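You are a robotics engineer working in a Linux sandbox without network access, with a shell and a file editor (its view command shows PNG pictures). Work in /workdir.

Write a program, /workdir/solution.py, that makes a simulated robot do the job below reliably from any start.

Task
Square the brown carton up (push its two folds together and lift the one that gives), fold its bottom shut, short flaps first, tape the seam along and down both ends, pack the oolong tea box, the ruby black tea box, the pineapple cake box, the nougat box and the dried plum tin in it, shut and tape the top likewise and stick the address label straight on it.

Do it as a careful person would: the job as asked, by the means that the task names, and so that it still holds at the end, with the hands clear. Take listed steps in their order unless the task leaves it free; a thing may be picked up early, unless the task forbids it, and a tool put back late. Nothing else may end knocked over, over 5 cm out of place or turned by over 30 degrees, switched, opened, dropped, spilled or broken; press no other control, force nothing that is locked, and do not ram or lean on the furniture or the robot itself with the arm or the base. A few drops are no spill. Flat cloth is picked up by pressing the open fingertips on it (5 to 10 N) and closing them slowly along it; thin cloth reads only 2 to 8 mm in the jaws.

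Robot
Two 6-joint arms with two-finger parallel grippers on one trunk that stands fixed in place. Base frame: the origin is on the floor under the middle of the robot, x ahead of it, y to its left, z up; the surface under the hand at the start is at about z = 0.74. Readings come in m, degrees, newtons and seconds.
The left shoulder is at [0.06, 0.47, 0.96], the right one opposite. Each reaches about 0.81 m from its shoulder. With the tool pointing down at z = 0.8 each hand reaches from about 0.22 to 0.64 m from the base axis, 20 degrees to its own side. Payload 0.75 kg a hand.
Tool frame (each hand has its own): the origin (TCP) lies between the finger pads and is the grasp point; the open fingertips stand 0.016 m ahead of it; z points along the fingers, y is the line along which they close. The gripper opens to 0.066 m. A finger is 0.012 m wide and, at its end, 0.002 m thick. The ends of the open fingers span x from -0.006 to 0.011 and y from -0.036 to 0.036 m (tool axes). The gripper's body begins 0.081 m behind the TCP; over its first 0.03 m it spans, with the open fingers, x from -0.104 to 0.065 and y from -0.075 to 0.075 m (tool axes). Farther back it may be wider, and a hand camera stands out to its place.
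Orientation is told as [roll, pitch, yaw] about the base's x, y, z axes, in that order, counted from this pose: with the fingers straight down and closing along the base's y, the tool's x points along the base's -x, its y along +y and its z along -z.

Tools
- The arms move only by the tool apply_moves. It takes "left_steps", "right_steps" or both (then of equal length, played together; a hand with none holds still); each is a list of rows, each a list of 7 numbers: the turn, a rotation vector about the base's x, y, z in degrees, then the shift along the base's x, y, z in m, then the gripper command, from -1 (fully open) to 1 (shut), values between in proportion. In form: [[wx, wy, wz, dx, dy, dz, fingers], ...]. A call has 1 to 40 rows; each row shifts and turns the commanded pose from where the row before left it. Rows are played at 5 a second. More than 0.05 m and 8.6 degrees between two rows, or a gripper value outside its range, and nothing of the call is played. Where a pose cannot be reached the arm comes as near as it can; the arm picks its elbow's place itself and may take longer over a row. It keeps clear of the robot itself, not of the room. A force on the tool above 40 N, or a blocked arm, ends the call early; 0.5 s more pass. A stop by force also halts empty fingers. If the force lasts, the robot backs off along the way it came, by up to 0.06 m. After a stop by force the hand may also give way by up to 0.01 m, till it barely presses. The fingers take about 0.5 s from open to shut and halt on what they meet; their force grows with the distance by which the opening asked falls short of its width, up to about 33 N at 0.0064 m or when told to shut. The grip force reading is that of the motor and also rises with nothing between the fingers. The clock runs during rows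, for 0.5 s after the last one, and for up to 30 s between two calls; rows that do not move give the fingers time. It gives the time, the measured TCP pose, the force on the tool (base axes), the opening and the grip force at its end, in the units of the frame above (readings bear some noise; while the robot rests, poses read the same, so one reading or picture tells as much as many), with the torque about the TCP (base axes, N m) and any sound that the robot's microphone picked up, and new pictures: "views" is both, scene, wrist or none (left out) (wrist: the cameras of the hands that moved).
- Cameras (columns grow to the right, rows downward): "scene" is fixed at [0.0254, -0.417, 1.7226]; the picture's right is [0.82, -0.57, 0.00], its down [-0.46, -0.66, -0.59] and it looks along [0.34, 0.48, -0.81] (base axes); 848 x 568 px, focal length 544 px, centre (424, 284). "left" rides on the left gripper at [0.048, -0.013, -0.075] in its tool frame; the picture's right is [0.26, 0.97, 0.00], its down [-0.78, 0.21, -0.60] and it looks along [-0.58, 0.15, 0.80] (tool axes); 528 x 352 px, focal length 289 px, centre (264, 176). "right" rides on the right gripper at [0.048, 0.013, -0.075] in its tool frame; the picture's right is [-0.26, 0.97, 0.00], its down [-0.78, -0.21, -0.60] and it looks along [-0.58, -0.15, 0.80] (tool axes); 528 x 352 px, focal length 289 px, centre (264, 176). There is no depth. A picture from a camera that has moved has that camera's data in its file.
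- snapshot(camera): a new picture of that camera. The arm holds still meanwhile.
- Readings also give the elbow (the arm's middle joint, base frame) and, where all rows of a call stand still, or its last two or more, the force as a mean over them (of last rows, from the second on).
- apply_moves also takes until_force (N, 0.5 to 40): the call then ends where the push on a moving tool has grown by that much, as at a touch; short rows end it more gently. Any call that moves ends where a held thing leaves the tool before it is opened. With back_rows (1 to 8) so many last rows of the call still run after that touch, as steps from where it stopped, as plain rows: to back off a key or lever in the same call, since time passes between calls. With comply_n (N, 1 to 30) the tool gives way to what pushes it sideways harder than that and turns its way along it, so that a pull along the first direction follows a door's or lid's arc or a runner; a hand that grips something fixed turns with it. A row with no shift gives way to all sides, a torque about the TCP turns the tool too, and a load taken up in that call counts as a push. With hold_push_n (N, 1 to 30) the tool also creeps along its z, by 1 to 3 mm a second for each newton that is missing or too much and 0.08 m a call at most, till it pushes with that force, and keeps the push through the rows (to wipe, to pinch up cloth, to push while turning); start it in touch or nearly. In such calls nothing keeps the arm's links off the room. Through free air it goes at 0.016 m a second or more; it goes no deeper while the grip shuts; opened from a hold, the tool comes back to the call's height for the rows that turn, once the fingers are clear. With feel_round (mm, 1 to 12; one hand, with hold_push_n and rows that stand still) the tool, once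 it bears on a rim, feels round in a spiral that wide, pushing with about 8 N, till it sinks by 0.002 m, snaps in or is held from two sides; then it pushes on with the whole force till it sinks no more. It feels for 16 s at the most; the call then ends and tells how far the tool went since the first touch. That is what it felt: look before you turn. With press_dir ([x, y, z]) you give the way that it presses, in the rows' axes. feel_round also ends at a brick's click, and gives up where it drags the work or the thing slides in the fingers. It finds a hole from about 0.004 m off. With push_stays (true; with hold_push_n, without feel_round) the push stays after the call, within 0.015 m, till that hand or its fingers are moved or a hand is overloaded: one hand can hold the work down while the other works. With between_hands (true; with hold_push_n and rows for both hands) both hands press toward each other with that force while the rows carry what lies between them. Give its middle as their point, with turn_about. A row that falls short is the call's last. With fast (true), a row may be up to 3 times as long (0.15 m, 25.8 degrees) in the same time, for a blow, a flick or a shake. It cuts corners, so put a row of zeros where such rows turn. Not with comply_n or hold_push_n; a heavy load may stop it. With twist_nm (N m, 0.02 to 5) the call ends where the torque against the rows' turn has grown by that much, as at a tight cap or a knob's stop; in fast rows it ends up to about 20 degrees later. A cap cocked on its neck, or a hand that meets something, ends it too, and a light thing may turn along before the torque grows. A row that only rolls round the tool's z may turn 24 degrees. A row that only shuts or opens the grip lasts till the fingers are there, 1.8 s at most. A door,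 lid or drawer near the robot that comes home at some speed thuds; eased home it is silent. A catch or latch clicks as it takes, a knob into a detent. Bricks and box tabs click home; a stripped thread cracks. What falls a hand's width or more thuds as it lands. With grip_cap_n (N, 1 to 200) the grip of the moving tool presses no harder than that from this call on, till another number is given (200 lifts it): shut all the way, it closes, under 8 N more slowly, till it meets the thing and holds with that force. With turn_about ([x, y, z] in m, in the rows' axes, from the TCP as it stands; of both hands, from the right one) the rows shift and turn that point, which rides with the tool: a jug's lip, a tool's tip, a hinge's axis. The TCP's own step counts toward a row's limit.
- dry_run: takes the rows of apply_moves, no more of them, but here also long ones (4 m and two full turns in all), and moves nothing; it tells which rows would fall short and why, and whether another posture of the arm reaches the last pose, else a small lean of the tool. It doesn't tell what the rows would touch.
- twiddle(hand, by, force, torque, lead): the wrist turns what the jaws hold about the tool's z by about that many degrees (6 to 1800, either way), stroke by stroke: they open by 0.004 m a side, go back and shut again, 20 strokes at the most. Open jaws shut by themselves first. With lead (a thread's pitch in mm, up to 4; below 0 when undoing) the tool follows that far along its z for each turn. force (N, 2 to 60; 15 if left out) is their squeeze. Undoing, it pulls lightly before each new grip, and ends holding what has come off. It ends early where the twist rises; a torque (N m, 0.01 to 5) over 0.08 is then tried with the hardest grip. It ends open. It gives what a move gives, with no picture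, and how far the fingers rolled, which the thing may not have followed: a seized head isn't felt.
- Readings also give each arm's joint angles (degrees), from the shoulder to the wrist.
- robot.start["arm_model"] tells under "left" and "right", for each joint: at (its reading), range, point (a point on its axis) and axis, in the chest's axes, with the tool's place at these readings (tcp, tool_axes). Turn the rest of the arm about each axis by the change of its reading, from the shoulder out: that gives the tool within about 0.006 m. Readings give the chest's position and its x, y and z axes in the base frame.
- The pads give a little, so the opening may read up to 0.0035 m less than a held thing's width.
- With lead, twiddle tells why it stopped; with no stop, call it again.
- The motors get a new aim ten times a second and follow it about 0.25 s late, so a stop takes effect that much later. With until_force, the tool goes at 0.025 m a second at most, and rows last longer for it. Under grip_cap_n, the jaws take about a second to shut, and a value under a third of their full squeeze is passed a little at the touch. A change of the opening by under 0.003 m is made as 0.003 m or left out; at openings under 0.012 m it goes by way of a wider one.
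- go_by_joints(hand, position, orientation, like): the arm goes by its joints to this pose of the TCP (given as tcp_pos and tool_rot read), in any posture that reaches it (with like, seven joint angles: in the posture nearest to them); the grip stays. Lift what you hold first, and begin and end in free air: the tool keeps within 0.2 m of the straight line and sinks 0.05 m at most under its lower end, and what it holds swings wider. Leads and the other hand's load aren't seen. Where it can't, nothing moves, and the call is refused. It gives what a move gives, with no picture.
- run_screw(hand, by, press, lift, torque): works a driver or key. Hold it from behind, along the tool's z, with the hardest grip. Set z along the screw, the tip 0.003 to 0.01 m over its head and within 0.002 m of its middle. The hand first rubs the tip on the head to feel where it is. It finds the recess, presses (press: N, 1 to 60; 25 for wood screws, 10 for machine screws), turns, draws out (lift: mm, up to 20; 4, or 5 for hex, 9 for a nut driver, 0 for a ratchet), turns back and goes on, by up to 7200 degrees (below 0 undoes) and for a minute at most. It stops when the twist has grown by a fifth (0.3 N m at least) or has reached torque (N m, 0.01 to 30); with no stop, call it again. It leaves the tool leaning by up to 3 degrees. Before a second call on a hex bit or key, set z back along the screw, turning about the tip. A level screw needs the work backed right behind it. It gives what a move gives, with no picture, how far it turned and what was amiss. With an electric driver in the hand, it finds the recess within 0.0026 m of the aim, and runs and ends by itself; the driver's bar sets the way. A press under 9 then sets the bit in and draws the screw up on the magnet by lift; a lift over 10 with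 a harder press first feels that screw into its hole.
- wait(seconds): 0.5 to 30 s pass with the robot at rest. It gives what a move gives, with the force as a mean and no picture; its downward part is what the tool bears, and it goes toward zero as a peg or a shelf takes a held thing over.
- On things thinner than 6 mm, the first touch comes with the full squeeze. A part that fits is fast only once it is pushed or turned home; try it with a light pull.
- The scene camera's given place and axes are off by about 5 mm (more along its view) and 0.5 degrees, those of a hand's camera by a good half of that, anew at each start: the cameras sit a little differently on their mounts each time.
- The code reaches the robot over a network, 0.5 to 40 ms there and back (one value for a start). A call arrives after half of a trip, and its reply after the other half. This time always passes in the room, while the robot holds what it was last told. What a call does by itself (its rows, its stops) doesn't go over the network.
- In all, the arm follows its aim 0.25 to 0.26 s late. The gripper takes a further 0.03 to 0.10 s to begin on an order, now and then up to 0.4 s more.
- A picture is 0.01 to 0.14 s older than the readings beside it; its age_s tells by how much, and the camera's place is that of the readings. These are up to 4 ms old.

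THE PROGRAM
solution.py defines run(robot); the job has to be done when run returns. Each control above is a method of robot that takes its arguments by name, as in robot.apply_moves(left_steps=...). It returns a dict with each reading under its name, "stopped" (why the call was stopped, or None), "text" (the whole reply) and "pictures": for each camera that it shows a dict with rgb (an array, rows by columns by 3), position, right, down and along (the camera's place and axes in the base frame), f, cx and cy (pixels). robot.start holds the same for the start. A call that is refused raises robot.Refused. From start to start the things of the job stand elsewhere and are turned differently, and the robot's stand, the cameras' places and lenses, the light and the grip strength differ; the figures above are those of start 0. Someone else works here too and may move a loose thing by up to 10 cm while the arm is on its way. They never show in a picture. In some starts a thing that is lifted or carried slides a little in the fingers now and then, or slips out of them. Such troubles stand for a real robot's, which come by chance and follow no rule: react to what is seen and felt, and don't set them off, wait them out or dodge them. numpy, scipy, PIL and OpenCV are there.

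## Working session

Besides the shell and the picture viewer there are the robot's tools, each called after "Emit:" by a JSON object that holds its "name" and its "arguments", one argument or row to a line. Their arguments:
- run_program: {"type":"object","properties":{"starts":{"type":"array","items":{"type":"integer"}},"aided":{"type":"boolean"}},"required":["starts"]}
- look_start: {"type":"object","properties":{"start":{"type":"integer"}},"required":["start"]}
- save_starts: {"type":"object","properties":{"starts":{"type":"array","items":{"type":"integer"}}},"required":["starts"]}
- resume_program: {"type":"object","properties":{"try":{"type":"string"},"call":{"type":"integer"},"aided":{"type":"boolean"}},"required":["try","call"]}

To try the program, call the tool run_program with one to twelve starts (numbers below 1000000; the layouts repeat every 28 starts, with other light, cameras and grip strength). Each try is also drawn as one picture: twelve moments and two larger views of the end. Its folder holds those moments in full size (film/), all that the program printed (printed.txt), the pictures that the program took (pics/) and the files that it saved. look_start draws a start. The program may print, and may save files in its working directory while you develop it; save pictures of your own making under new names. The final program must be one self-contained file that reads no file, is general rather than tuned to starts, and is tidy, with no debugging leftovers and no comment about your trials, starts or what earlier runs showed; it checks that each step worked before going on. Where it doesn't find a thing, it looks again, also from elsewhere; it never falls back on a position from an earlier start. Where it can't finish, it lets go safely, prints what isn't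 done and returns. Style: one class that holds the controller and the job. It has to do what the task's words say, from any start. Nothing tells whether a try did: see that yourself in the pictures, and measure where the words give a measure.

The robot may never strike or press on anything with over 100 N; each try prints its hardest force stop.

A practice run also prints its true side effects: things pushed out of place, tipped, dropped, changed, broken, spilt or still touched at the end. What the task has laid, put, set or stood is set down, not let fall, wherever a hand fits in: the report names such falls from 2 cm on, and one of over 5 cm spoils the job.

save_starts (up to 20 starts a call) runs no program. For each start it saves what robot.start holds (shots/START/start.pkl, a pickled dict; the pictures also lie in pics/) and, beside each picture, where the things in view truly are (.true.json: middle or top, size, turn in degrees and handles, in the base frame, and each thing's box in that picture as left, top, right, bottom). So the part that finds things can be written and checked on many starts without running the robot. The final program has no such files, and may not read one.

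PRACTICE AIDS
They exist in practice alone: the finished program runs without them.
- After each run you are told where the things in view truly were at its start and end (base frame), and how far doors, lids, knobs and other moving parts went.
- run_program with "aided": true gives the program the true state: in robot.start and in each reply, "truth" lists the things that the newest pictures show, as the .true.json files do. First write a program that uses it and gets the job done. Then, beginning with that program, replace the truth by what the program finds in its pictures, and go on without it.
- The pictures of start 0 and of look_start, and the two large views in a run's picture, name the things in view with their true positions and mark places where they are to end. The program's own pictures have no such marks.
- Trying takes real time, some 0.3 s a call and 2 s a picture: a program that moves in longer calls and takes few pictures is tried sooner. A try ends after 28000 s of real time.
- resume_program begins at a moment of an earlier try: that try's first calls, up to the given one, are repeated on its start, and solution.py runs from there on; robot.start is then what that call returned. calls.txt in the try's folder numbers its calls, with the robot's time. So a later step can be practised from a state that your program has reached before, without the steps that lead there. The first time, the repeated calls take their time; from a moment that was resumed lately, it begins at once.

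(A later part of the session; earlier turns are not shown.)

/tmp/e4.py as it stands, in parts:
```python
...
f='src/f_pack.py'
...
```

```bash
cd /workdir && cat src/e_fold.py
```

```text
    # ------------------------------------------------------------------ the job: folding the flaps

    def holding(self, x=0.0, height=0.0, azimuth=-90):
        """The left hand's pose with a fingertip on each long flap."""
        return self.box @ tip((x, 0.06, self.top() + height), bearing(azimuth, 28), -Z)

    def wedging(self, x=0.0, y=0.0, z=0.0):
        """The left hand's pose, or so far from it, with a fingertip on the right short flap and a finger's back on the left one."""
        return self.box @ shift(0.04 + x, y - 0.017, self.top() - 0.032 + z) @ turn(Y, -12) @ tip((0, 0, 0), bearing(-90, 65), -X)

    def fold_short_flaps(self):
        """Folds both short flaps in at once. The left hand stays on them."""
        def short(hand, inward, height, lean):
            point = (0, SIDE[hand] * (HALF_LENGTH - inward), self.top() + height)
            return self.box @ tip(point, bearing(-90 * SIDE[hand], 90 - lean), -X)

        sweep = [(-0.085, 0.114, 45), (-0.085, 0.014, 45), (-0.045, 0.026, 45), (-0.01, 0.046, 30), (0.03, 0.046, 22),
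                 (0.04, 0.019, 22), (0.04, -0.018, 22), (0.036, -0.046, 22)]
        paths = {hand: [short(hand, *stop) for stop in sweep] for hand in HANDS}
        self.opening.update(left=0, right=0)
        self.travel(**paths)
        self.move(**{hand: paths[hand][1] for hand in HANDS})
        self.settle(*HANDS)
        self.move(**{hand: paths[hand][2:] for hand in HANDS}, speed=0.06, dwell=5)
        self.move([short("left", 0.04, -0.006, 22), short("left", 0.04, 0.054, 15)],
                  [short("right", 0.04, -0.018, 30), short("right", 0.04, -0.018, 48)])
        self.opening["left"] = OPEN
        self.move(left=self.wedging(y=0.015, z=0.075))
        self.move(left=[self.wedging(y=0.015, z=0.03), self.wedging()], speed=0.05)
        self.move(right=[short("right", 0, 0.024, 50), short("right", -0.04, 0.064, 50)])

    def bending(self, hand, angle, out=0.0, down=0.0):
        """The pose that pinches a long flap from its end: the back one for the left hand, the front one for the right."""
        side = SIDE[hand]
        hinge = self.box @ shift(x=side * (HALF_WIDTH + CARD / 2), z=self.top() - 0.0025 - down) @ turn(Y, -side * angle)
        return hinge @ tool((0, side * (0.096 + out), 0.056), bearing(-90 * side, 17), side * Z)

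    def bend_flap(self, hand, start, end):
        """Takes a long flap between the open fingers, raises it if it is spread, pinches it and bends it in."""
        upright = self.bending(hand, max(start, 0))
        path = [pose(self.bending(hand, start, out)[:3, 3], upright[:3, :3]) for out in (0.06, 0)] + [upright]
        path += [self.bending(hand, angle, down=0.003) for angle in np.linspace(max(start, 0), end, 9)]
        self.opening[hand] = 0.045 if start > -15 else OPEN
        self.travel(**{hand: path + [self.bending(hand, 76)]})
        self.move(**{hand: path[1:3]}, speed=0.07)
        self.jaws(**{hand: 0}, grip_cap_n=200)
        if not 0.0008 < self.width(hand) < 0.012:
            raise Trouble("the fingers missed a long flap")
        self.move(**{hand: path[3:]}, speed=0.05, dwell=3)

    def fold_long_flaps(self):
        """Bends the long flaps in with a pinch, as the light carton would slide off a push. The left hand stays on them."""
        def pushing(angle, y=0.0):
            x, z = HALF_WIDTH + CARD - OPEN / 2 - 0.058 * sin(angle), 0.004 + 0.058 * cos(angle)
            return self.box @ shift(y=y) @ inverse(self.box) @ self.holding(x, z, -98)

        bent = 76 if self.legs else 63
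        self.bend_flap("right", self.flaps[0], 36)
        self.move(left=[self.wedging(0.015, 0.005, 0.03), self.wedging(0.01, 0.04, 0.12), self.wedging(0.01, 0.16, 0.12)])
        self.move(right=[self.bending("right", angle, down=0.003) for angle in (52, bent)], speed=0.05)
        self.bend_flap("left", self.flaps[2], 78)
        self.move(left=[self.bending("left", angle) for angle in (58, 38)], speed=0.06)
        self.jaws(left=0.04)
        self.move(left=self.bending("left", 30, 0.06))
        self.opening["left"] = OPEN
        self.move(left=[pushing(-5, 0.09), pushing(-5)])
        self.move(left=[*map(pushing, (15, 32, 48)), self.holding(0, 0.032), self.holding(0, 0.005 + 0.045 * cos(bent))], speed=0.05)
        self.jaws(right=0.008)
        self.move(right=self.bending("right", bent + 2, 0.07), speed=0.06)
        self.move(self.holding(0, -0.008), shift(0, -0.03, 0.08) @ self.bending("right", 45, 0.07), speed=0.08)

    def fold(self):
        """Folds the flaps shut, or presses them down again where they have only sprung back. The left hand stays on them."""
        if self.bent:
            self.see_carton(loose=40)
        self.free_right_hand()
        if self.bent and self.flaps.min() > 38:
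            self.opening["left"] = OPEN
            self.travel(left=[self.holding(0, 0.09), self.holding(0, -0.008)])
            self.move(left=self.holding(0, -0.008), speed=0.05)
        else:
            self.bent = True
            self.fold_short_flaps()
            self.fold_long_flaps()
        self.flaps, self.covered = np.full(4, 90.0), np.zeros(3, bool)
        views = next(self.looks(vec(*self.box[:2, 3], self.top() - 0.03), ["right"]))
        self.see_carton([views])
        if self.gaping(views[0]):
            raise Trouble("the flaps did not fold shut")

    def gaping(self, view):
        """Whether the view shows a gap in the middle of the carton's shut face."""
        patch = block(np.linspace(-0.045, 0.045, 45), np.linspace(-0.035, 0.02, 12), (self.top(),))
        light = np.log(sample(np.float32(view["rgb"]), project(view, apply(self.box, patch))[0][None])[0] + 10)
        return (np.abs(light - np.median(light, 0)).max(1) > 0.4).mean() > 0.11

    # ------------------------------------------------------------------ the job: taping

    def in_hand(self, swivel=None, play=None):
        """The gun's pose in the right hand. It swivels between the pads, and tilts by the jaws' play."""
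        swivel, play = self.swivel if swivel is None else swivel, self.droop if play is None else play
        return turn(Y, -swivel - 90) @ turn(Z, play) @ pose(-GRIP - self.slid)

    def unwind(self):
        """Turns the wrist that carries the gun back, above the carton's side, if it has turned over on its way."""
        if self.plan["right"][4] < 0:
            rest = mirrored("right", REST)
            self.swing("right", follow("right", rest, subdivide(forward("right", rest), [self.rolling(-0.23, 0.14, 45)]))[0][-1])

    def see_gun_in_hand(self):
        """Shows the gun to the cameras, beside the carton, and finds how it sits in the fingers."""
        def shape(p):
            return gun(self.where("right") @ turn(Y, -p[0] - 90) @ turn(Z, p[1]) @ pose(-GRIP - p[2:]))

        def looks():
            for y, slope in ((-0.21, 45), (-0.19, 35), (-0.23, 55)):
                self.move(right=self.rolling(y, 0.06, slope), dwell=2)
                yield [self.view(camera) for camera in (*HANDS, "scene")]

        if self.width("right") < 0.012:
            self.load["right"] = None
            raise Trouble("the tape gun has slipped out")
        self.unwind()
        found = self.locate("tape gun in the hand", looks(), ["maroon", "amber"], shape,
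                            (self.swivel, self.droop, -0.021, 0.002, 0), (6, 1, 0.004, 0.003, 0.006), within=2, least=0.28)
        self.swivel, self.droop, self.slid = found[0], found[1], found[2:]

    def leaning(self, rest, bank, swivel, height=0.0):
        """The right hand's pose while the gun is raised from its resting pose about its nose; bank 90 is flat."""
        return shift(z=height) @ rest @ turn_about(NOSE, Y, 90 - bank) @ inverse(self.in_hand(swivel))

    def take_gun(self):
        """Grips the lying gun's handle and lets the gun swivel under its weight until it hangs ahead of the fingers."""
        self.free_right_hand()
        self.slid, self.droop, rest = 0.011 * Z, 0.0, self.gun_home
        rest = self.see_gun(self.looks(apply(rest, (-0.16, 0.04, 0)), ["right"], 0.33), rest)
        self.opening["right"] = 0.046
        self.travel(right=[self.leaning(rest, 90, 90, 0.1), self.leaning(rest, 32, -3)])
        rest = self.approach(rest, lambda T: dict(right=self.leaning(T, 90, 90, 0.06)), self.see_gun)
        self.descend("right", self.leaning(rest, 90, 90), 0.012)
        self.jaws(right=0, grip_cap_n=200)
        if not 0.012 < self.width("right") < 0.028:
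            raise Trouble("the fingers missed the tape gun")
        if not self.gun_used:
            self.gun_home, self.gun_used = rest, True
        self.load["right"], self.swivel = "tape gun", -3
        self.move(right=[self.leaning(rest, bank, 1.6 * bank - 54) for bank in (75, 60, 45, 32)], speed=0.08)
        self.move(right=self.leaning(rest, 32, -3, 0.12))
        hanging, tilt = self.aim("right"), 22
        self.swivel, self.droop, self.slid = -25, -0.8, -0.021 * X
        for _ in range(5):
            self.move(right=hanging @ turn(Y, -tilt), spin=20)
            self.see_gun_in_hand()
            if self.swivel < -27.5:
                break
            more = min(0.75 * (self.swivel + 32), 12)
            tilt, self.swivel = tilt + more, self.swivel - more

    def put_gun_back(self):
        """Sets the gun's nose on the table, rather too far out than too near, and draws the gun down flat."""
        if self.tacked and self.box[1, 3] < self.folding_place()[1, 3] - 0.04:
            self.push_box_back()
        self.unwind()
        self.slid[2], self.swivel = 0.011, self.swivel - 3
        self.move(right=self.leaning(self.gun_home, 15, self.swivel, 0.08))
        self.move(right=[self.leaning(self.gun_home, 15 + 75 * k, self.swivel + (80 - self.swivel) * k, 0.002)
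                         for k in np.linspace(0, 1, 6)], speed=0.07)
        self.jaws(right=0.04)
        self.load["right"] = None
        self.move(right=shift(z=0.1) @ self.aim("right"), speed=0.08)

    def free_right_hand(self):
        """Puts the gun back if a trouble has left it in the hand, where it may have shifted."""
        if self.load["right"]:
            with contextlib.suppress(Trouble):
                self.see_gun_in_hand()
        if self.load["right"]:
            self.put_gun_back()

    def rolling(self, y, height, slope, play=None, box=None):
        """The right hand's pose with the roller's axis there over the seam, and the gun's nose sloping down to the left.
        A gun that has swivelled far is held a little askew, or the wrist would come straight."""
        axes = np.column_stack([bearing(90, slope), bearing(90, slope - 90), X])
        return ((self.box if box is None else box) @ pose((0, y, self.top() + height), axes)
                @ turn(Y, np.clip(-self.swivel - 35, 0, 6)) @ inverse(self.in_hand(play=play)))

    def roll(self, *stops, speed=0.04):
        """Takes the roller through these stops, and steers it back over the seam at each. The arm flexes with the slope."""
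        for stop in stops:
            self.move(right=self.rolling(*stop, box=self.box @ shift(x=self.steer)), speed=speed, spin=12)
            off = (inverse(self.box) @ self.where("right") @ self.in_hand())[0, 3] - self.aside - FLEX * (stop[2] - 45)
            self.steer = np.clip(self.steer - 0.7 * off, self.aside - 0.02, self.aside + 0.02)

    def hover(self, *stops):
        """Takes the roller through free air, and lines it up at the last stop."""
        self.steer, self.heard = self.aside + FLEX * (stops[-1][2] - 45), []
        self.move(right=[self.rolling(*stop, box=self.box @ shift(x=self.steer)) for stop in stops])
        if np.linalg.norm(self.lag("right")) > 0.024:
            raise Trouble("the tape gun ran into something")
        self.settle("right", at=self.in_hand()[:3, 3], within=0.003)

    def behind(self, gap, height=-0.05, box=None):
        """The left hand's pose with both open fingertips at the carton's left end."""
        return (self.box if box is None else box) @ tip((0, END + gap, self.top() + height), bearing(-90, 35), -Z)

    def steadying(self, height):
        """The left hand's pose with its shut fingers on the front flap, beside the gun's way."""
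        return self.box @ tip((-0.056, 0.06, self.top() + height), bearing(-22, 35), -Z) @ turn(Z, 25)

    def slid_to(self, y):
        return placed(self.box[0, 3], y, 0)

    def tape_right_end(self, place, aside):
        """Slides the carton to place between the left hand and the roller, rolls down its right end and cuts."""
        self.opening["left"], self.aside = OPEN, aside - 0.006
        self.travel(left=[self.behind(0.04, 0.04), self.behind(0.025), self.behind(0, box=place)])
        self.move(left=self.behind(0.025))
        self.move(left=self.behind(0), speed=0.04)
        self.roll((-END - 0.02, -0.026, 27, -4), (-SIDING, -0.024, 27, -PLAY), speed=0.02)
        self.box, self.droop = place, -PLAY
        self.move(self.behind(0), self.rolling(-SIDING, -0.024, 27, -PLAY, place @ shift(x=self.steer)), speed=0.05)
        self.roll(*[(-SIDING, height, 27, -PLAY) for height in (-0.002, -0.025, -0.05)], speed=0.02)
        slope = easiest("right", (58, 52, 46), lambda s: [self.rolling(-SIDING, -0.05, s, -PLAY)], self.plan["right"])
        self.roll((-SIDING - 0.002, -0.05, slope, -PLAY), (-END - 0.03, -0.04, 42, -PLAY))
        self.move([self.behind(0.025), self.behind(0.04, 0.06)],
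                  [self.rolling(-END - 0.04, -0.02, 40), self.rolling(-0.21, 0.06, 45)], speed=0.08)

    def tack(self):
        """Tapes from the middle to the right end while the left hand holds the flaps shut. The tape rips as it goes down."""
        for self.aside in (-0.003, -0.012, 0.006, -0.02, 0.014):
            self.hover((0, 0.04, 48))
            self.roll((0.005, DECK, 48, PLAY), (-0.025, DECK, 44, PLAY), (-0.07, DECK + 0.003, 32, PLAY))
            if self.heard.count("rip") > 1:
                self.tacked = True
                self.roll((-END - 0.014, DECK + 0.005, 27, PLAY), (-END - 0.034, -0.024, 27, -3), speed=0.02)
                self.move(left=self.holding(0, 0.04))
                self.tape_right_end(self.box, self.aside)
                return
            self.move(right=[self.rolling(-0.09, 0.035, 36), self.rolling(-0.21, 0.06, 45)], speed=0.06)
            self.see_gun_in_hand()
        raise Trouble("the tape does not take on the seam")

    def push_box(self):
        """Pushes the shut carton to the right, until the gun reaches its left end."""
        place = easiest("right", [self.slid_to(y) for y in np.arange(-0.04, -0.17, -0.005)], lambda box: [
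            self.rolling(END, -0.042, 78, PLAY, box), self.rolling(END + 0.04, 0.05, 45, box=box)])
        if place[1, 3] < self.box[1, 3] - 0.01:
            self.opening["left"] = OPEN
            self.travel(left=[self.behind(0.04, 0.06), self.behind(0.004, box=place)])
            self.move(self.behind(0.025), self.rolling(-0.21, 0.06, 45, box=place))
            self.move(left=[self.behind(0.006), self.behind(0.004, box=place)], speed=0.05)
            self.box = place
            self.move(left=[self.behind(0.025), self.behind(0.04, 0.06)])
            self.see_carton(self.looks(vec(*place[:2, 3], self.top() - 0.03), ["left"]), 6)

    def push_box_back(self):
        """Pushes the carton back to the left with the roller, off the gun's place, and tapes its right end once more."""
        self.aside = -0.003
        self.hover((-0.21, 0.06, 45), (-END - 0.04, 0.02, 32), (-END - 0.036, -0.024, 27))
        self.tape_right_end(self.slid_to(self.folding_place()[1, 3]), self.aside)

    def start_on_left_end(self, aside):
        """Presses the roller on the left end, above its middle, until the tape is heard to take.
        Returns how far aside, and how far from the carton's middle, it was then aimed."""
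        way, height = [(0, 0.06, 45), (END + 0.04, 0.05, 45), (END + 0.04, 0, 50)], np.median(self.height_errors) - 0.042
        for more, up in ((0, 0), (-0.009, 0.004), (0.009, 0.004)):
            self.aside = aside + more - 0.002
            self.hover(*way, (END + 0.038, height + up, 70))
            self.aside, way = self.aside - 0.003 * (not self.legs), []
            for siding in SIDING - vec(0.001, 0.006, 0.011):
                self.roll((siding, height + up, 78, PLAY), speed=0.02)
                if "rip" in self.heard:
                    return aside + more, siding
            if self.lag("right")[1] < 0.005:
                break
        raise Trouble("the tape does not take on the carton's end")

    def strip(self, aside, until):
        """Tapes up the left end, unless that is covered, and along the seam until this place."""
        self.see_gun_in_hand()
        self.push_box()
        self.opening["left"], self.aside = 0, aside - 0.002
        self.travel(left=[self.steadying(0.05), self.steadying(0)])
        self.move(left=self.steadying(-0.012), speed=0.03)
        if self.covered[0]:
            self.hover((0, 0.06, 45), (END - 0.006, 0.04, 46))
            self.roll((END - 0.004, DECK, 46, PLAY), (0.08, DECK, 46, PLAY))
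        else:
            aside, siding = self.start_on_left_end(aside)
            self.aside = aside - 0.005
            for y, height, slope in ((siding, -0.005, 70), (siding + 0.003, 0.008, 60), (END - 0.008, 0.007, 50)):
                self.roll((y, height + 0.7 * np.clip(-self.lag("right")[2], 0, 0.01), slope, PLAY), speed=0.02)
            self.roll((0.092, 0.004, 48, PLAY), (0.08, DECK, 47, PLAY), speed=0.03)
        self.aside, self.droop = aside, -2
        self.roll(*[(y, DECK, 43 + 50 * y, PLAY) for y in np.linspace(0.08, until, 4)[1:]])
        self.move(right=[self.rolling(until - 0.005, 0.04, 42), self.rolling(-0.21, 0.06, 45)], speed=0.08)
        self.move(left=self.steadying(0.05))

    def taped(self, views):
        """Where along the left end, the seam and the right end the views show tape."""
        down, along = np.arange(0.006, 0.037, 0.005), np.linspace(-0.104, 0.104, 27)
        found = []
        for normal, line in ((Y, END * Y - down[:, None] * Z), (Z, along[:, None] * Y), (-Y, -END * Y - down[:, None] * Z)):
            points = apply(self.box @ shift(z=self.top()), line[:, None] + vec(-0.012, 0.012, -0.045, 0.045)[:, None] * X)
            found.append(np.zeros(len(line), bool))
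            for view in views:
                if unit(view["pose"][:3, 3] - points[0, 0]) @ self.box[:3, :3] @ normal > 0.15:
                    rgb = sample(cv2.GaussianBlur(np.float32(view["rgb"]), (0, 0), 1), project(view, points)[0]) + 1
                    warmth = np.log(rgb[..., 0] / rgb[..., 2])
                    found[-1] |= (warmth[:, :2].min(1) - warmth[:, 2:].max(1) > 0.055) & (warmth[:, 2:].max(1) > 0.25)
        return found

    def inspect_tape(self, hands):
        """Whether these hands' cameras see tape on the left end, the seam and the right end."""
        views = next(self.looks(apply(self.box, self.top() * Z), hands, 0.38))
        self.see_carton([views], 6)
        self.travel(**{hand: [self.watching(hand, apply(self.box, (0, SIDE[hand] * END, self.top() - 0.02)), 0.27, 38)]
                       for hand in hands})
        return np.array([found.mean() for found in self.taped(views + [self.view(hand) for hand in hands])]) > (0.8, 0.92, 0.8)

    def close(self):
        """Folds the flaps shut and tapes them. Takes up where an earlier go left off."""
        if self.tacked:
            self.see_carton(self.looks(apply(self.box, (self.top() - 0.03) * Z), ["left"]), 6)
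        else:
            self.fold()
        self.attempt(self.take_gun, ["right"])
        if not self.tacked:
            self.tack()
        for again, aside in enumerate(vec(0, 0, -0.007, 0.007) - (0.003 if self.legs else 0.009)):
            if not self.covered[:2].all():
                self.strip(aside, 0.06 if self.covered[1] else -END + 0.006 if again else -0.03)
                self.covered |= self.inspect_tape(["left"])
        self.push_box_back()
        self.put_gun_back()
        self.covered = self.inspect_tape(HANDS)
        if not self.covered.all():
            raise Doubt("the tape is not seen to cover the seam and both ends")
```

```bash
cd /workdir && cat src/d_square.py src/g_work.py
```

```text
    # ------------------------------------------------------------------ the job: finding the things

    def get_ready(self):
        views = self.survey()
        self.calibrate(views)
        middle = vec(0.45, 0.05, TABLE)

        def again(target):
            return itertools.chain([views], self.looks(target))

        flat = carton(FLAT, [0] * 4, True)
        x, y, yaw = self.locate("carton", again(middle), ["card"], lambda p: moved(lying(*p, FLAT), flat),
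                                (0.47, 0.1, 0), (0.12, 0.2, 25))
        self.edge = self.locate("table's edge", again(middle), ["table"],
                                lambda p: [block((p[0], 0.7), (y - 0.5, y + 0.4), (TABLE,))], [x - 0.2], [0.07], least=0.1)[0]
        self.gun_home = self.see_gun(again(vec(x, y - 0.37, TABLE)), placed(x + 0.15, y - 0.42, 0), 0.1)
        self.lane, self.stock, self.feeder = y - HALF_WIDTH, vec(x - 0.01, y + 0.26, BOARD), placed(x - 0.02, y - 0.54, 0, 0.815)
        self.box, self.skew, self.lean = placed(x, y, yaw), FLAT, {}

    def see_lying_carton(self, looks=None, guess=None):
        guess = self.box if guess is None else guess
        x, y, yaw, self.skew = self.locate(
            "carton", looks or self.looks(apply(guess, (0, -0.06, TABLE + 0.03))), ["card"],
            lambda p: moved(lying(*p), carton(p[3], [0] * 4, True)),
            (*guess[:2, 3], yaw_of(guess), self.skew), (0.05, 0.05, 10, 2 if self.skew < 5 else 15),
            least=0.5 if self.skew < 5 else 0.42)
        self.box = placed(x, y, yaw)
        return self.box

    def see_carton(self, looks=None, loose=12, skew=90):
        """Updates the standing carton's place, skew and upper flaps."""
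        x, y = self.box[:2, 3]
        found = self.locate("carton", looks or self.looks(vec(x, y, self.top() - 0.02)), ["card"],
                            lambda p: moved(placed(*p[:3], TABLE), carton(p[3], p[4:], self.legs)),
                            (x, y, yaw_of(self.box), skew, *self.flaps), (0.025, 0.025, 8, loose / 2 if self.legs else 1, *[loose] * 4),
                            least=0.3 if min(self.flaps) < -20 else 0.45)
        self.box, self.skew, self.flaps = placed(*found[:3]), found[3], found[4:]

    def see_gun(self, looks, guess, spread=0.05):
        def rest(x, y, yaw, error=0.0):
            return placed(x, y, yaw, TABLE + 0.029 + error) @ pose(-GRIP)

        found = self.locate("tape gun", looks, ["scarlet"], lambda p: gun(rest(*p), roll=False),
                            (*apply(guess, GRIP)[:2], yaw_of(guess), 0), (spread, spread, 20, 0.004), least=0.5)
        self.height_errors.append(found[3])
        return rest(*found[:3])

    def top(self):
        """The height of the shut flaps' outer face."""
        return TABLE + WALL + (LEG + 0.002 if self.legs else 0.004)

    # ------------------------------------------------------------------ the job: squaring up

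    def drag(self, place):
        """Presses two fingertips on the flat carton and drags it to place."""
        def path(pitch):
            return [box @ tip((0, -HALF_WIDTH, TABLE + 2 * CARD + height), bearing(-90, pitch), -Z, -Z)
                    for box, height in ((self.box, 0.08), (self.box, 0), (place, 0), (place, 0.08))]

        above, on, there, off = path(easiest("left", (55, 45, 36, 28), path))
        self.opening["left"] = OPEN
        self.travel(left=[above, on, there])
        self.move(left=shift(z=0.015) @ on)
        floor = shift(z=self.touch_down(dict(left=on))["left"])
        self.move(left=[self.pressing("left", floor @ T, -9 * Z) for T in (on, there)], speed=0.05)
        self.move(left=off)
        self.box = place

    def shove(self, way):
        """Pushes the opened carton this far away from the robot, by the edge of its back flap."""
        edge = vec(-WALL / 2 - FLAP, -HALF_WIDTH * cos(self.skew), TABLE + 2 * HALF_WIDTH * sin(self.skew) - 0.012)
        path = [shift(x, 0, z) @ self.box @ tip(edge, -Z, -X, X) for x, z in ((-0.02, 0.08), (-0.02, 0), (way, 0), (way - 0.02, 0.08))]
        self.opening["left"] = OPEN
        self.travel(left=path)
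        self.move(left=path[1:], speed=0.05)
        self.box = shift(x=way) @ self.box

    def fetch_carton(self):
        """Brings the lying carton back if it has got too near the robot or, while it is flat, too far aside or askew."""
        home = placed(self.edge + 0.21, self.lane + HALF_WIDTH, 0)
        for _ in range(2):
            near, astray = self.box[0, 3] < 0.4, abs(self.box[1, 3] - home[1, 3]) > 0.06 or abs(yaw_of(self.box)) > 15
            if self.skew < 24 and (near or astray):
                self.drag(home)
            elif near:
                self.shove(0.425 - self.box[0, 3])
            else:
                return
            self.see_lying_carton()

    def open_out(self):
        """Pushes the flat carton's folds together and lifts the right one until the walls stand."""
        low, floor = vec(-0.02, HALF_LENGTH, TABLE + CARD), dict.fromkeys(HANDS, 0.0)

        def finger(hand, point, lean):
            return self.box @ pose(point + floor[hand] * Z) @ turn(Y, -15) @ tip((0, 0, 0), bearing(-90 * SIDE[hand], 90 - lean), -X)

        def diagonal(angle):
            return vec(0, -2 * HALF_LENGTH - 2 * HALF_WIDTH * cos(angle), 2 * HALF_WIDTH * sin(angle))

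        def pushing(angle, force, aside=0.0):
            push = self.box[:3, :3] @ unit(diagonal(angle)) * force
            fold = low + (0, -np.interp(angle, (56, 66, 80), (0.006, 0.085, 0.1)), 0)
            rise, lean = np.interp(angle, (48, 56, 90), (-0.001, 0.008, 0.018)), np.interp(angle, (48, 98), (22, 52))
            left = finger("left", fold + (0, 0.002 + aside, rise), 5 if aside else lean)
            right = finger("right", fold + diagonal(angle) - (0, 0.004 + aside, 0.005 + 0.005 * sin(angle)), 10)
            return dict(left=self.pressing("left", left, push * (1, 1, 0) - 0.15 * force * Z * (angle < 30)),
                        right=self.pressing("right", right, -push))

        def span():
            return np.linalg.norm(apply(self.where("left"), 0.016 * Z) - apply(self.where("right"), 0.016 * Z))

        def beside(height):
            return dict(left=finger("left", low + (0, 0.011, height - 0.002), 10),
                        right=finger("right", low + (0, diagonal(FLAT)[1] - 0.019, height - 0.002), 5))

        self.see_lying_carton()
        if self.skew > 24:
            return
        self.fetch_carton()
        self.opening.update(left=0, right=0)
        self.travel(**{hand: [T, beside(0)[hand]] for hand, T in beside(0.12).items()})
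        self.approach(self.box, lambda _: beside(0.033), self.see_lying_carton)
        floor.update(self.touch_down(beside(0)))
        angle = start = FLAT if self.skew < 6 else self.skew
        force = 0
        with contextlib.suppress(Trouble):
            for force in (2, 11):
                self.move(**pushing(start, force), speed=0.04)
            force *= 32 / np.clip(max(np.linalg.norm(self.reading[hand + "_force"]) for hand in HANDS), 18.5, 22)
            self.move(**pushing(start, force), speed=0.03)
            extra = span() - np.linalg.norm(diagonal(start))
            for angle in (a for a in (14, 26, 38, 48, 56, 66, 78, 88, 98) if a > start):
                for _ in range(3):
                    self.move(**pushing(angle, force), speed=0.05)
                    excess = span() - extra - np.linalg.norm(diagonal(angle))
                    force = np.clip(force + 300 * excess, 5, 25 if angle < 50 else 18)
                    if excess < 0.005:
                        break
                if excess > 0.015:
                    break
        for back, part in ((88, 0.9), (78, 0.8), (66, 0.6), (56, 0.4), (48, 0.2), (38, 0)):
            if back < angle:
                self.move(**pushing(back, force * part), speed=0.07)
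        self.move(**{hand: [T, shift(z=0.14) @ T] for hand, T in pushing(np.clip(angle - 20, start, 28), 0, 0.012).items()}, speed=0.08)
        self.box, self.skew = self.box @ shift(y=-0.02), max(start, 0.43 * angle)
        self.see_lying_carton()
        if self.skew < 24:
            raise Trouble("the carton did not give")

    @staticmethod
    def pinching(hand, box, skew, lean):
        """The pose that pinches a long upper flap of the carton, whose foot has this pose."""
        along = np.interp(lean, (28, 57), (0.058, 0.035)) - HALF_WIDTH * cos(skew)
        point = SIDE[hand] * vec(HALF_WIDTH * sin(skew) + CARD / 2, along, 0)
        return box @ tool(point + (LEG + WALL + FLAP - 0.024) * Z, bearing(-90 * SIDE[hand], 90 - lean), SIDE[hand] * Y)

    def stand_up(self):
        """Takes the opened carton by its back bottom flap and stands it on its top flaps."""
        if self.legs:
            return self.see_carton(skew=self.skew + 7)
        if self.lean:
            self.see_lying_carton()
        self.fetch_carton()
        skew, depth = self.skew, HALF_WIDTH * sin(self.skew) + CARD
        start = lying(*self.box[:2, 3], yaw_of(self.box), skew) @ shift(x=-depth)
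        goal = placed(self.edge + 0.13, np.clip(0.02, self.lane - 0.06, self.lane + 0.02), 0, TABLE) @ shift(x=-depth)
        step = difference(start @ turn(Y, 90), shift(x=-0.03) @ goal)
        upright = turn_about(apply(goal, (2 * depth, 0, LEG + WALL)), Y, 12)

        def tipped(angle, lift, lean):
            part = max(0, angle - 20) / 70
            foot = shift(z=lift) @ advanced(start @ turn(Y, 90), step * part) @ turn(Y, angle - 90) @ shift(x=depth)
            return self.pinching("left", foot, skew, lean)

        def path(lean):
            stops = ((0, 0.032, 0.13, 35), (0, 0.032, 0.018, 35), (0, 0, 0.004, 33), (14, 0, 0, 24))
            entering = [pose(tipped(angle, 0, lean)[:3, 3] + out * start[:3, 2] + up * Z, tipped(pitch, 0, lean)[:3, :3])
                        for angle, out, up, pitch in stops]
            standing = self.pinching("left", goal @ shift(depth, 0, 0.001), skew, lean)
            return [*entering, *(tipped(angle, 0.016 + angle / 9000, lean) for angle in range(24, 80, 11)),
                    *(shift(x, 0, z) @ upright @ standing for x, z in ((-0.03, 0.02), (-0.015, 0.005))), standing]

        self.lean["left"] = easiest("left", (28, 33, 38, 44, 52), path)
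        way = path(self.lean["left"])
        self.opening["left"] = OPEN
        self.park("right")
        self.travel(left=way)
        self.move(left=shift(z=0.03) @ way[1])
        self.settle("left")
        self.move(left=way[1:4], speed=0.06)
        self.jaws(left=0)
        if not 0.0008 < self.width("left") < 0.012:
            raise Trouble("the fingers missed the carton's flap")
        self.move(left=way[4:], speed=0.08, spin=22)
        self.box, self.legs, self.flaps = placed(*goal[:2, 3], 0) @ shift(x=depth), True, np.zeros(4)
        self.see_carton(self.looks(apply(self.box, (self.top() - 0.02) * Z), ["right"]), skew=skew + 7)

    def overbend(self, to, place):
        """Shears the standing carton past square, so that it springs back to square, and sets it at place."""
        def pins(hand, lean):
            skews = [*np.linspace(self.skew, to, 10), *np.linspace(to, 90, 5)[1:]]
            poses = [self.pinching(hand, shift(z=TABLE + 0.002) @ box, skew, lean)
                     for box, skew in [*zip(itertools.repeat(self.box), skews), (place, 90)]]
            return [shift(0, 0.06 * SIDE[hand], 0.075) @ poses[0], *poses, shift(z=0.08) @ poses[-1]]

        def through(part, **options):
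            self.move(**{hand: pins(hand, self.lean[hand])[part] for hand in HANDS}, **options)

        free = [hand for hand in HANDS if self.opening[hand] > 0]
        for hand in free:
            self.lean[hand], self.opening[hand] = easiest(hand, (40, 46, 34, 52), lambda lean: pins(hand, lean)), 0.05
        self.travel(**{hand: pins(hand, self.lean[hand]) for hand in free})
        through(slice(1, 2), speed=0.08)
        self.jaws(left=0, right=0)
        if not all(0.0008 < self.width(hand) < 0.012 for hand in HANDS):
            raise Trouble("the fingers missed the carton's flaps")
        through(slice(2, 11), speed=0.07, dwell=10)
        through(slice(11, 16), speed=0.07)
        self.settle(*HANDS, within=0.004)
        self.jaws(left=0.025, right=0.025)
        through(slice(16, 17), speed=0.1)
        self.box = place
        self.see_carton(loose=20)

    def square_up(self):
        """Overbends the carton, by as much as it sprang back before, until it stays square."""
        spring = 55
        for within in (3.5, 4.5, 6, 7):
            to = 90 + spring * np.sign(90 - self.skew)
            self.overbend(to, self.folding_place())
            if abs(self.skew - 90) < within:
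                return
            spring = min(abs(to - self.skew), 74)
        raise Trouble("the carton does not stay square")

    def folding_place(self):
        return placed(max(0.385, self.edge + 0.1), np.clip(0.04, self.lane - 0.07, self.lane + 0.08), 0)


    # ------------------------------------------------------------------ the job as a whole

    def steps(self):
        return {"getting ready": self.get_ready, "opening the carton out": self.open_out, "standing it up": self.stand_up,
                "squaring it up": self.square_up, "closing its bottom": self.close, "turning it over": self.turn_over,
                "spreading its top flaps": self.spread_flaps,
                **{f"packing the {name}": functools.partial(self.pack, name) for name in GOODS},
                "closing its top": self.close, "labelling it": self.label}

    def attempt(self, step, hands=HANDS):
        """Does the step. After a trouble it withdraws these hands and begins the step again."""
        for last in (False, False, False, True):
            try:
                return step()
            except Trouble as trouble:
                if last:
                    raise
                print("trying again:", trouble)
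                self.withdraw(hands)

    def let_go(self):
        """Puts down what the hands still carry, and takes them away."""
        self.withdraw()
        for hand in HANDS:
            with contextlib.suppress(Trouble):
                if self.load[hand] == "tape gun":
                    self.free_right_hand()
                elif self.load[hand]:
                    self.move(**{hand: [shift(z=CARRY) @ self.origin[hand], self.origin[hand]]}, speed=0.08)
                    self.load[hand] = None
        self.withdraw()

    def work(self):
        steps, undone = self.steps(), []
        for number, (name, step) in enumerate(steps.items()):
            try:
                self.attempt(step)
            except Trouble as trouble:
                undone.append(f"{name} ({trouble})")
                self.let_go()
                if not isinstance(trouble, Doubt):
                    undone += list(steps)[number + 1:]
                    break
        print("Not done: " + "; ".join(undone) if undone else "The job is done.")


def run(robot):
    Job(robot).work()
```

```bash
cd /workdir && for d in runs/110_*; do echo "== $d $(ls $d/pics | tail -4 | tr '\n' ' ')"; stat -c '%y' $d/pics/$(ls $d/pics | tail -1); done; ls runs/108_start190/pics | tail -3; cat runs/110_start209/printed.txt | cut -c1-150; python3 - <<'E'
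import cv2,glob,numpy as np
ims=[]
for d in sorted(glob.glob('/workdir/runs/110_*')):
    fs=sorted(f for f in glob.glob(d+'/pics/*') if f.endswith('.png') or f.endswith('.jpg'))
    sc=[f for f in fs if 'scene' in f]
    im=cv2.resize(cv2.imread(sc[-1]),(480,320)); cv2.putText(im,d[-3:]+' '+sc[-1].split('/')[-1]+' / '+fs[-1].split('/')[-1],(5,20),0,0.5,(0,0,255),2); ims.append(im)
cv2.imwrite('/workdir/v/m.png',np.vstack([np.hstack(ims[i:i+4]) for i in (0,4,8)]))
E
```

```text
== runs/110_start197 521_right.json 521_right.png 522_scene.json 522_scene.png 
1970-01-01 00:00:00.000000000 +0000
== runs/110_start198 507_right.json 507_right.png 508_scene.json 508_scene.png 
1970-01-01 00:00:00.000000000 +0000
== runs/110_start200 551_right.json 551_right.png 552_scene.json 552_scene.png 
1970-01-01 00:00:00.000000000 +0000
== runs/110_start202 530_left.json 530_left.png 531_scene.json 531_scene.png 
1970-01-01 00:00:00.000000000 +0000
== runs/110_start203 542_left.json 542_left.png 543_scene.json 543_scene.png 
1970-01-01 00:00:00.000000000 +0000
== runs/110_start205 538_right.json 538_right.png 539_scene.json 539_scene.png 
1970-01-01 00:00:00.000000000 +0000
== runs/110_start206 549_right.json 549_right.png 550_scene.json 550_scene.png 
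1970-01-01 00:00:00.000000000 +0000
== runs/110_start209 368_right.json 368_right.png 369_scene.json 369_scene.png 
1970-01-01 00:00:00.000000000 +0000
== runs/110_start212 557_right.json 557_right.png 558_scene.json 558_scene.png 
1970-01-01 00:00:00.000000000 +0000
== runs/110_start214 523_left.json 523_left.png 524_scene.json 524_scene.png 
1970-01-01 00:00:00.000000000 +0000
== runs/110_start219 537_left.json 537_left.png 538_scene.json 538_scene.png 
1970-01-01 00:00:00.000000000 +0000
== runs/110_start220 524_right.json 524_right.png 525_scene.json 525_scene.png 
1970-01-01 00:00:00.000000000 +0000
818_scene.png
819_scene.json
819_scene.png
trying again: the fingers missed a long flap
trying again: stopped in row 1 (right hand): the force on the tool passed its limit at 44 N (the readings are from after the stop); the commanded pose
trying again: stopped in row 1 (right hand): the force on the tool passed its limit at 43 N (the readings are from after the stop); the commanded pose
trying again: stopped in row 1 (right hand): the force on the tool passed its limit at 41 N (the readings are from after the stop); the commanded pose
trying again: stopped in row 1 (right hand): the force on the tool passed its limit at 42 N (the readings are from after the stop); the commanded pose
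trying again: stopped in row 3 (right hand): the force on the tool passed its limit at 44 N (the readings are from after the stop); the commanded pose
trying again: stopped in row 3 (right hand): the force on the tool passed its limit at 41 N (the readings are from after the stop); the commanded pose
trying again: stopped in row 3 (right hand): the force on the tool passed its limit at 41 N (the readings are from after the stop); the commanded pose
trying again: stopped in row 4 (right hand): the force on the tool passed its limit at 43 N (the readings are from after the stop); the commanded pose
trying again: stopped in row 4 (right hand): the force on the tool passed its limit at 44 N (the readings are from after the stop); the commanded pose
trying again: stopped in row 4 (right hand): the force on the tool passed its limit at 42 N (the readings are from after the stop); the commanded pose
trying again: stopped in row 4 (right hand): the force on the tool passed its limit at 43 N (the readings are from after the stop); the commanded pose
Not done: closing its bottom (stopped in row 4 (right hand): the force on the tool passed its limit at 44 N (the readings are from after the stop); th
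```

View /workdir/v/m.png

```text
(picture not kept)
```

```bash
cd /workdir && cat src/c_ctl.py
```

```text
class Job:
    """The controller and the job. Poses are true ones; the joints' zero errors are taken out here."""

    def __init__(self, robot):
        self.robot = robot
        self.reading = robot.start
        self.zero = {hand: np.zeros(6) for hand in HANDS}
        self.trim = {hand: np.zeros(6) for hand in HANDS}
        self.heading = {hand: np.zeros(6) for hand in HANDS}
        self.opening = {hand: OPEN for hand in HANDS}
        self.sent = {hand: self.read_pose(hand) for hand in HANDS}
        self.plan = {hand: self.joints(hand) for hand in HANDS}
        self.mount, self.gains, self.heard, self.adrift = {}, {}, [], set(HANDS)
        self.load, self.origin, self.label_place, self.height_errors = dict.fromkeys(HANDS), {}, None, []
        self.legs = self.bent = self.tacked = self.turning = self.gun_used = False

    # ------------------------------------------------------------------ motion

    def call(self, name, **arguments):
        try:
            reply = getattr(self.robot, name)(**arguments)
        except self.robot.Refused as refusal:
            raise Trouble(str(refusal)) from refusal
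        if "time_s" in reply:
            self.reading = reply
            self.heard += re.findall(r"\w+", "".join(re.findall(r"heard:(.*)", reply["text"])))
        return reply

    @staticmethod
    def joint_signs(hand):
        return MIRROR if hand == "left" else np.ones(6)

    def read_pose(self, hand):
        rotation = Rotation.from_euler("xyz", self.reading[hand + "_tool_rot"], degrees=True)
        return pose(self.reading[hand + "_tcp_pos"], rotation.as_matrix() @ DOWN[:3, :3])

    def joints(self, hand):
        rough = np.delete(self.reading[hand + "_joint angles"], 2) * self.joint_signs(hand)
        fine = follow(hand, rough, [self.read_pose(hand)])[0][0]
        return (fine if np.abs(fine - rough).max() < 1 else rough) + self.zero[hand]

    def where(self, hand):
        return forward(hand, self.joints(hand))

    def aim(self, hand):
        return forward(hand, self.plan[hand])

    def lag(self, hand):
        return self.where(hand)[:3, 3] - self.aim(hand)[:3, 3]

    def width(self, hand):
        return self.reading[hand + "_gripper_width"]

    def command(self, hand, q, previous):
        """The pose to ask for so that the soft, rubbing joints come to rest at the angles q."""
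        moving = np.abs(q - previous) > 0.01
        self.heading[hand] = np.where(moving, np.sign(q - previous), self.heading[hand])
        torque = gravity_torques(hand, q)
        lead = self.heading[hand] * (FRICTION + FRICTION_PER_NM * np.abs(torque)) - SAG_PER_NM * torque
        return forward(hand, q - self.zero[hand] + lead + self.trim[hand])

    def pressing(self, hand, T, force):
        """The pose to go to so that the fingers' end, held back at T, presses with this force."""
        q = follow(hand, self.plan[hand], subdivide(self.aim(hand), [T]))[0][-1]
        _, axes, points = links(hand, q)
        return forward(hand, q + YIELD_PER_NM * (np.cross(axes, apply(T, 0.016 * Z) - points) @ force))

    def move(self, left=None, right=None, speed=0.12, spin=30.0, dwell=0, **options):
        """Takes the hands through their poses in step."""
        goals = {hand: [g] if isinstance(g, np.ndarray) else list(g)
                 for hand, g in zip(HANDS, (left, right)) if g is not None}
        paths = {hand: [self.aim(hand)] for hand in goals}
        for leg in range(max(map(len, goals.values()))):
            starts = {hand: path[-1] for hand, path in paths.items()}
            steps = {hand: difference(starts[hand], g[min(leg, len(g) - 1)]) for hand, g in goals.items()}
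            seconds = max(max(np.linalg.norm(s[:3]) / spin, np.linalg.norm(s[3:]) / speed) for s in steps.values())
            n = int(5 * seconds) + 1
            for hand, path in paths.items():
                path += [advanced(starts[hand], steps[hand] * k / n) for k in range(1, n + 1)]
        angles = {}
        for hand, path in paths.items():
            angles[hand], room = follow(hand, self.plan[hand], path[1:])
            if room < -3:
                raise Trouble(f"the {hand} hand cannot reach")
            angles[hand] += angles[hand][-1:] * dwell
        self.play(angles, **options)

    def play(self, angles, **options):
        """Plays joint angles as rows, splitting what is too long for one row."""
        marks = {hand: [(self.sent[hand], self.plan[hand])] for hand in angles}
        for row in zip(*angles.values()):
            row = {hand: (marks[hand][-1][1], q) for hand, q in zip(angles, row)}
            for part in np.linspace(0, 1, 2 + int(max(np.abs(b - a).max() for a, b in row.values()) / 12))[1:]:
                ends = {hand: a + part * (b - a) for hand, (a, b) in row.items()}
                starts = {hand: marks[hand][-1] for hand in row}
                steps = {hand: difference(starts[hand][0], self.command(hand, q, starts[hand][1]))
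                         for hand, q in ends.items()}
                n = 1 + int(max(max(np.linalg.norm(s[:3]) / 8.4, np.linalg.norm(s[3:]) / 0.049) for s in steps.values()))
                for hand, q in ends.items():
                    marks[hand] += [(advanced(starts[hand][0], steps[hand] * k / n), q) for k in range(1, n + 1)]
        for first in range(0, len(next(iter(marks.values()))) - 1, 40):
            parts = {hand: m[first:first + 41] for hand, m in marks.items()}
            rows = {hand + "_steps": [[*difference(a[0], b[0]).tolist(), 1 - 2 * self.opening[hand] / OPEN]
                                      for a, b in zip(part, part[1:])] for hand, part in parts.items()}
            reply = self.call("apply_moves", **rows, **options)
            for hand, part in parts.items():
                self.sent[hand], self.plan[hand] = part[-1]
                if f"({hand} hand): the held thing left" in (reply["stopped"] or ""):
                    self.load[hand] = None
            short = {hand for hand in parts if f"{hand} hand out of reach" in reply["text"]}
            self.adrift |= short
            astray = [hand for hand in parts if np.abs(self.joints(hand) - self.plan[hand]).max() > 40
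                      or hand in short and np.linalg.norm(self.lag(hand)) > 0.03]
            if reply["stopped"] or astray:
                self.sent.update({hand: self.read_pose(hand) for hand in (HANDS if reply["stopped"] else parts)})
                self.plan.update({hand: self.joints(hand) for hand in parts})
                raise Trouble(reply["stopped"] or f"the {astray[0]} hand is out of reach")

    def settle(self, *hands, at=(0, 0, 0), within=0.002):
        """Trims the commands until this point of hands in free air rests where it is meant to."""
        for _ in range(3):
            off = [hand for hand in hands if np.linalg.norm(apply(self.where(hand), at) - apply(self.aim(hand), at)) > within]
            if not off:
                return
            for hand in off:
                error = np.clip(self.plan[hand] - self.joints(hand), -2, 2)
                lagging = (error * self.heading[hand] >= 0) | (np.abs(error) < 0.1)
                self.trim[hand] = self.trim[hand] + np.where(lagging, error, 0.5 * error)
                self.heading[hand] = np.where(lagging, self.heading[hand], np.sign(error))
            self.play({hand: [self.plan[hand]] for hand in off})
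            hands = [hand for hand in hands if hand not in self.adrift]

    def descend(self, hand, T, depth):
        """Lowers the open fingers to T, and makes sure on the way, at this much short of it, that nothing is in their way."""
        self.move(**{hand: T @ shift(z=-depth)}, speed=0.05)
        if self.lag(hand)[2] > 0.008:
            raise Trouble("the fingers came down on something")
        self.move(**{hand: T}, speed=0.05)

    def touch_down(self, poses):
        """Lowers the fingers until they meet the table, about at these poses. Returns how much higher they meet it."""
        falling = poses
        for height in (*np.arange(0.008, -0.006, -0.0015), *np.arange(-0.0075, -0.015, -0.002)):
            self.move(**{hand: shift(z=height) @ T for hand, T in falling.items()}, speed=0.04)
            falling = {hand: T for hand, T in falling.items() if self.reading[hand + "_force"][2] < 6}
            if not falling:
                break
        return {hand: self.where(hand)[2, 3] - T[2, 3] for hand, T in poses.items()}

    def jaws(self, left=None, right=None, **options):
        openings = {hand: o for hand, o in zip(HANDS, (left, right)) if o is not None}
        self.opening.update(openings)
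        self.play({hand: [self.plan[hand]] * (3 if all(openings.values()) else 8) for hand in openings}, **options)

    def swing(self, hand, q):
        """Goes by the joints to the angles q."""
        self.trim[hand] = np.zeros(6)
        goal = self.command(hand, q, self.plan[hand])
        euler = Rotation.from_matrix(goal[:3, :3] @ DOWN[:3, :3].T).as_euler("xyz", degrees=True)
        self.call("go_by_joints", hand=hand, position=goal[:3, 3].tolist(), orientation=euler.tolist(),
                  like=np.insert(q * self.joint_signs(hand), 2, 0).tolist())
        self.sent[hand], self.plan[hand] = goal, q
        self.adrift.discard(hand)

    def refresh(self, hand):
        """Drops the trim of a hand in free air, and makes its command known again if a row was cut short."""
        self.trim[hand] = np.zeros(6)
        if hand in self.adrift:
            with contextlib.suppress(Trouble):
                self.swing(hand, self.plan[hand])

    def glide(self, left=None, right=None, **options):
        """Takes the arms evenly to these joint angles (the right arm's are given as the left one's mirror image)."""
        goals = {hand: mirrored(hand, q) for hand, q in zip(HANDS, (left, right)) if q is not None}
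        n = 2 + int(max(np.abs(q - self.plan[hand]).max() for hand, q in goals.items()) / 8)
        self.play({hand: [*np.linspace(self.plan[hand], q, n)[1:], q, q] for hand, q in goals.items()}, **options)

    def travel(self, left=None, right=None):
        """Takes the hands through free air to their paths' first poses, in postures that suit the rest."""
        straight = {}
        for hand, path in zip(HANDS, (left, right)):
            if path is not None:
                self.refresh(hand)
                q, most = best_posture(hand, path)
                if room_along(hand, self.plan[hand], path) > min(6, most - 1):
                    straight[hand] = path[0]
                    continue
                try:
                    self.swing(hand, q)
                except Trouble:
                    self.swing(hand, mirrored(hand, REST))
                    self.swing(hand, np.r_[mirrored(hand, REST)[:3], q[3:]])
                    self.glide(**{hand: mirrored(hand, q)})
        if straight:
            self.move(**straight, speed=0.2, spin=38)

    def park(self, *hands):
        self.travel(**{hand: [forward(hand, mirrored(hand, REST))] for hand in hands})

    def withdraw(self, hands=HANDS):
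        """Lets go of the carton, lifts the hands with what they carry, and takes up their commands anew.
        A stop slackens both arms, so a hand that stays is told again where to press."""
        for hand in HANDS:
            with contextlib.suppress(Trouble):
                if hand not in hands:
                    self.play({hand: [self.plan[hand]]})
                elif not self.load[hand] and self.opening[hand] == 0 and self.width(hand) > 0.0008:
                    self.jaws(**{hand: min(self.width(hand) + 0.012, OPEN)})
        for hand in hands:
            T, q = self.aim(hand), self.plan[hand]
            back = T if self.load[hand] or T[2, 2] < -0.8 else T @ shift(z=-0.05)
            rise = max(0.02, (1.12 if self.load[hand] == "tape gun" else 1.02) - back[2, 3])
            ways = [[start, pose(part * rise * Z - inward * bearing(q[0], 0)) @ start]
                    for part in (1, 0.7, 0.4) for inward in (0, 0.04, 0.08) for start in (back, T)]
            with contextlib.suppress(Trouble):
                self.move(**{hand: easiest(hand, ways, list, q)}, speed=0.08)
            with contextlib.suppress(Trouble):
                self.swing(hand, self.plan[hand] - (0, 3 + 130 * max(0, 1 - self.aim(hand)[2, 3]), 0, 0, 0, 0))

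    # ------------------------------------------------------------------ seeing

    def view(self, camera):
        picture = self.call("snapshot", camera=camera)["pictures"][camera]
        if camera not in self.mount:
            carrier = self.read_pose(camera) if camera in HANDS else pose()
            self.mount[camera] = inverse(carrier) @ camera_pose(picture)
        view = dict(camera=camera, rgb=balanced(picture["rgb"], self.gains.get(camera, np.ones(3))), f=picture["f"],
                    pose=self.mount[camera], centre=vec(picture["cx"], picture["cy"]) - 0.5)
        if camera in HANDS:
            view.update(joints=self.joints(camera), pose=self.where(camera) @ self.mount[camera])
        return view

    def survey(self):
        self.glide(REST, REST)
        views = []
        for k in range(len(SURVEY)):
            self.glide(SURVEY[k], SURVEY[k ^ 1])
            views += [self.view(hand) for hand in HANDS]
        self.glide(REST, REST)
        return views + [self.view("scene")]

    def calibrate(self, views):
        """Finds the joints' zero errors and the cameras' true places from pictures of the room."""
        def unpack(errors):
            parts = errors.reshape(5, 6)
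            return (dict(zip(HANDS, parts[3:])),
                    {name: advanced(self.mount[name], e) for name, e in zip((*HANDS, "scene"), parts)})

        def cameras(errors):
            zero, mount = unpack(errors)
            return [forward(v["camera"], v["joints"] + zero[v["camera"]]) @ mount[v["camera"]]
                    if "joints" in v else mount["scene"] for v in views]

        errors = bundle(views, cameras, SPREAD)
        gains = {camera: balance([view for view in views if view["camera"] == camera]) for camera in self.mount}
        for view, T in zip(views, cameras(errors)):
            view.update(pose=T, rgb=balanced(view["rgb"], gains[view["camera"]]))
        self.gains = {camera: self.gains.get(camera, 1) * gain for camera, gain in gains.items()}
        zero, self.mount = unpack(errors)
        for hand in HANDS:
            self.zero[hand], self.plan[hand] = self.zero[hand] + zero[hand], self.plan[hand] + zero[hand]

    def watching(self, hand, target, distance, pitch, swerve=0):
        """A pose from which the hand's camera sees the target clear of the fingers."""
        azimuth = np.degrees(np.arctan2(target[1] - 0.47 * SIDE[hand], target[0] - 0.06)) + swerve
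        along, right = bearing(azimuth, pitch - 10), bearing(azimuth + 90, 0)
        camera = pose(target - distance * bearing(azimuth, pitch), np.column_stack([right, np.cross(along, right), along]))
        return camera @ inverse(self.mount[hand])

    def looks(self, target, hands=HANDS, distance=0.45):
        """Yields more and more views of the target, from ever new places. The right hand keeps out of the scene's view."""
        views = []
        for pitch, swerve, more in ((54, 0, 0), (64, 25, -0.03), (48, -25, 0.03)):
            poses = {}
            for hand, back in itertools.product(hands, (2, 1, 0)):
                aside = swerve if hand == "left" else 25 - swerve
                path = [self.watching(hand, target, distance + more + 0.03 * back, pitch - 7 * back, aside)]
                if best_posture(hand, path)[1] > 3:
                    poses[hand] = path
            if poses:
                self.opening.update({hand: OPEN for hand in poses if not self.load[hand]})
                self.travel(**poses)
                self.jaws(**{hand: self.opening[hand] for hand in poses})
            views = views + [self.view(camera) for camera in (*poses, "scene")]
            yield views

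    def locate(self, name, looks, colours, shape, guess, spread, within=0.003, least=0.5):
        """Fits the shape to views, taking further ones until it fits well and its first values are certain."""
        for more, views in enumerate(looks):
            for widen in (1, 2.5, 5)[:2 + more]:
                near, far = (fit(views, colours, shape, guess, widen * np.array(spread), search) for search in (False, True))
                values, share, doubt = far if far[1] > near[1] + 0.05 or near[1] <= least else near
                if share > least and doubt[:2].max() < within:
                    return values
        raise Trouble(f"the {name} is not to be seen")

    def approach(self, place, hovering, see):
        """Hovers by a thing and looks again, until it lies where it was last seen. Returns its pose."""
        for _ in range(4):
            poses = hovering(place)
            self.move(**poses)
            self.settle(*poses)
            before, place = place, see([[self.view(camera) for camera in (*poses, "scene")]], place)
            if np.linalg.norm(difference(before, place)[3:]) < 0.008:
                return place
            self.move(**{hand: shift(z=0.03) @ T for hand, T in poses.items()})
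        raise Trouble("the thing does not stay where it is seen")
```

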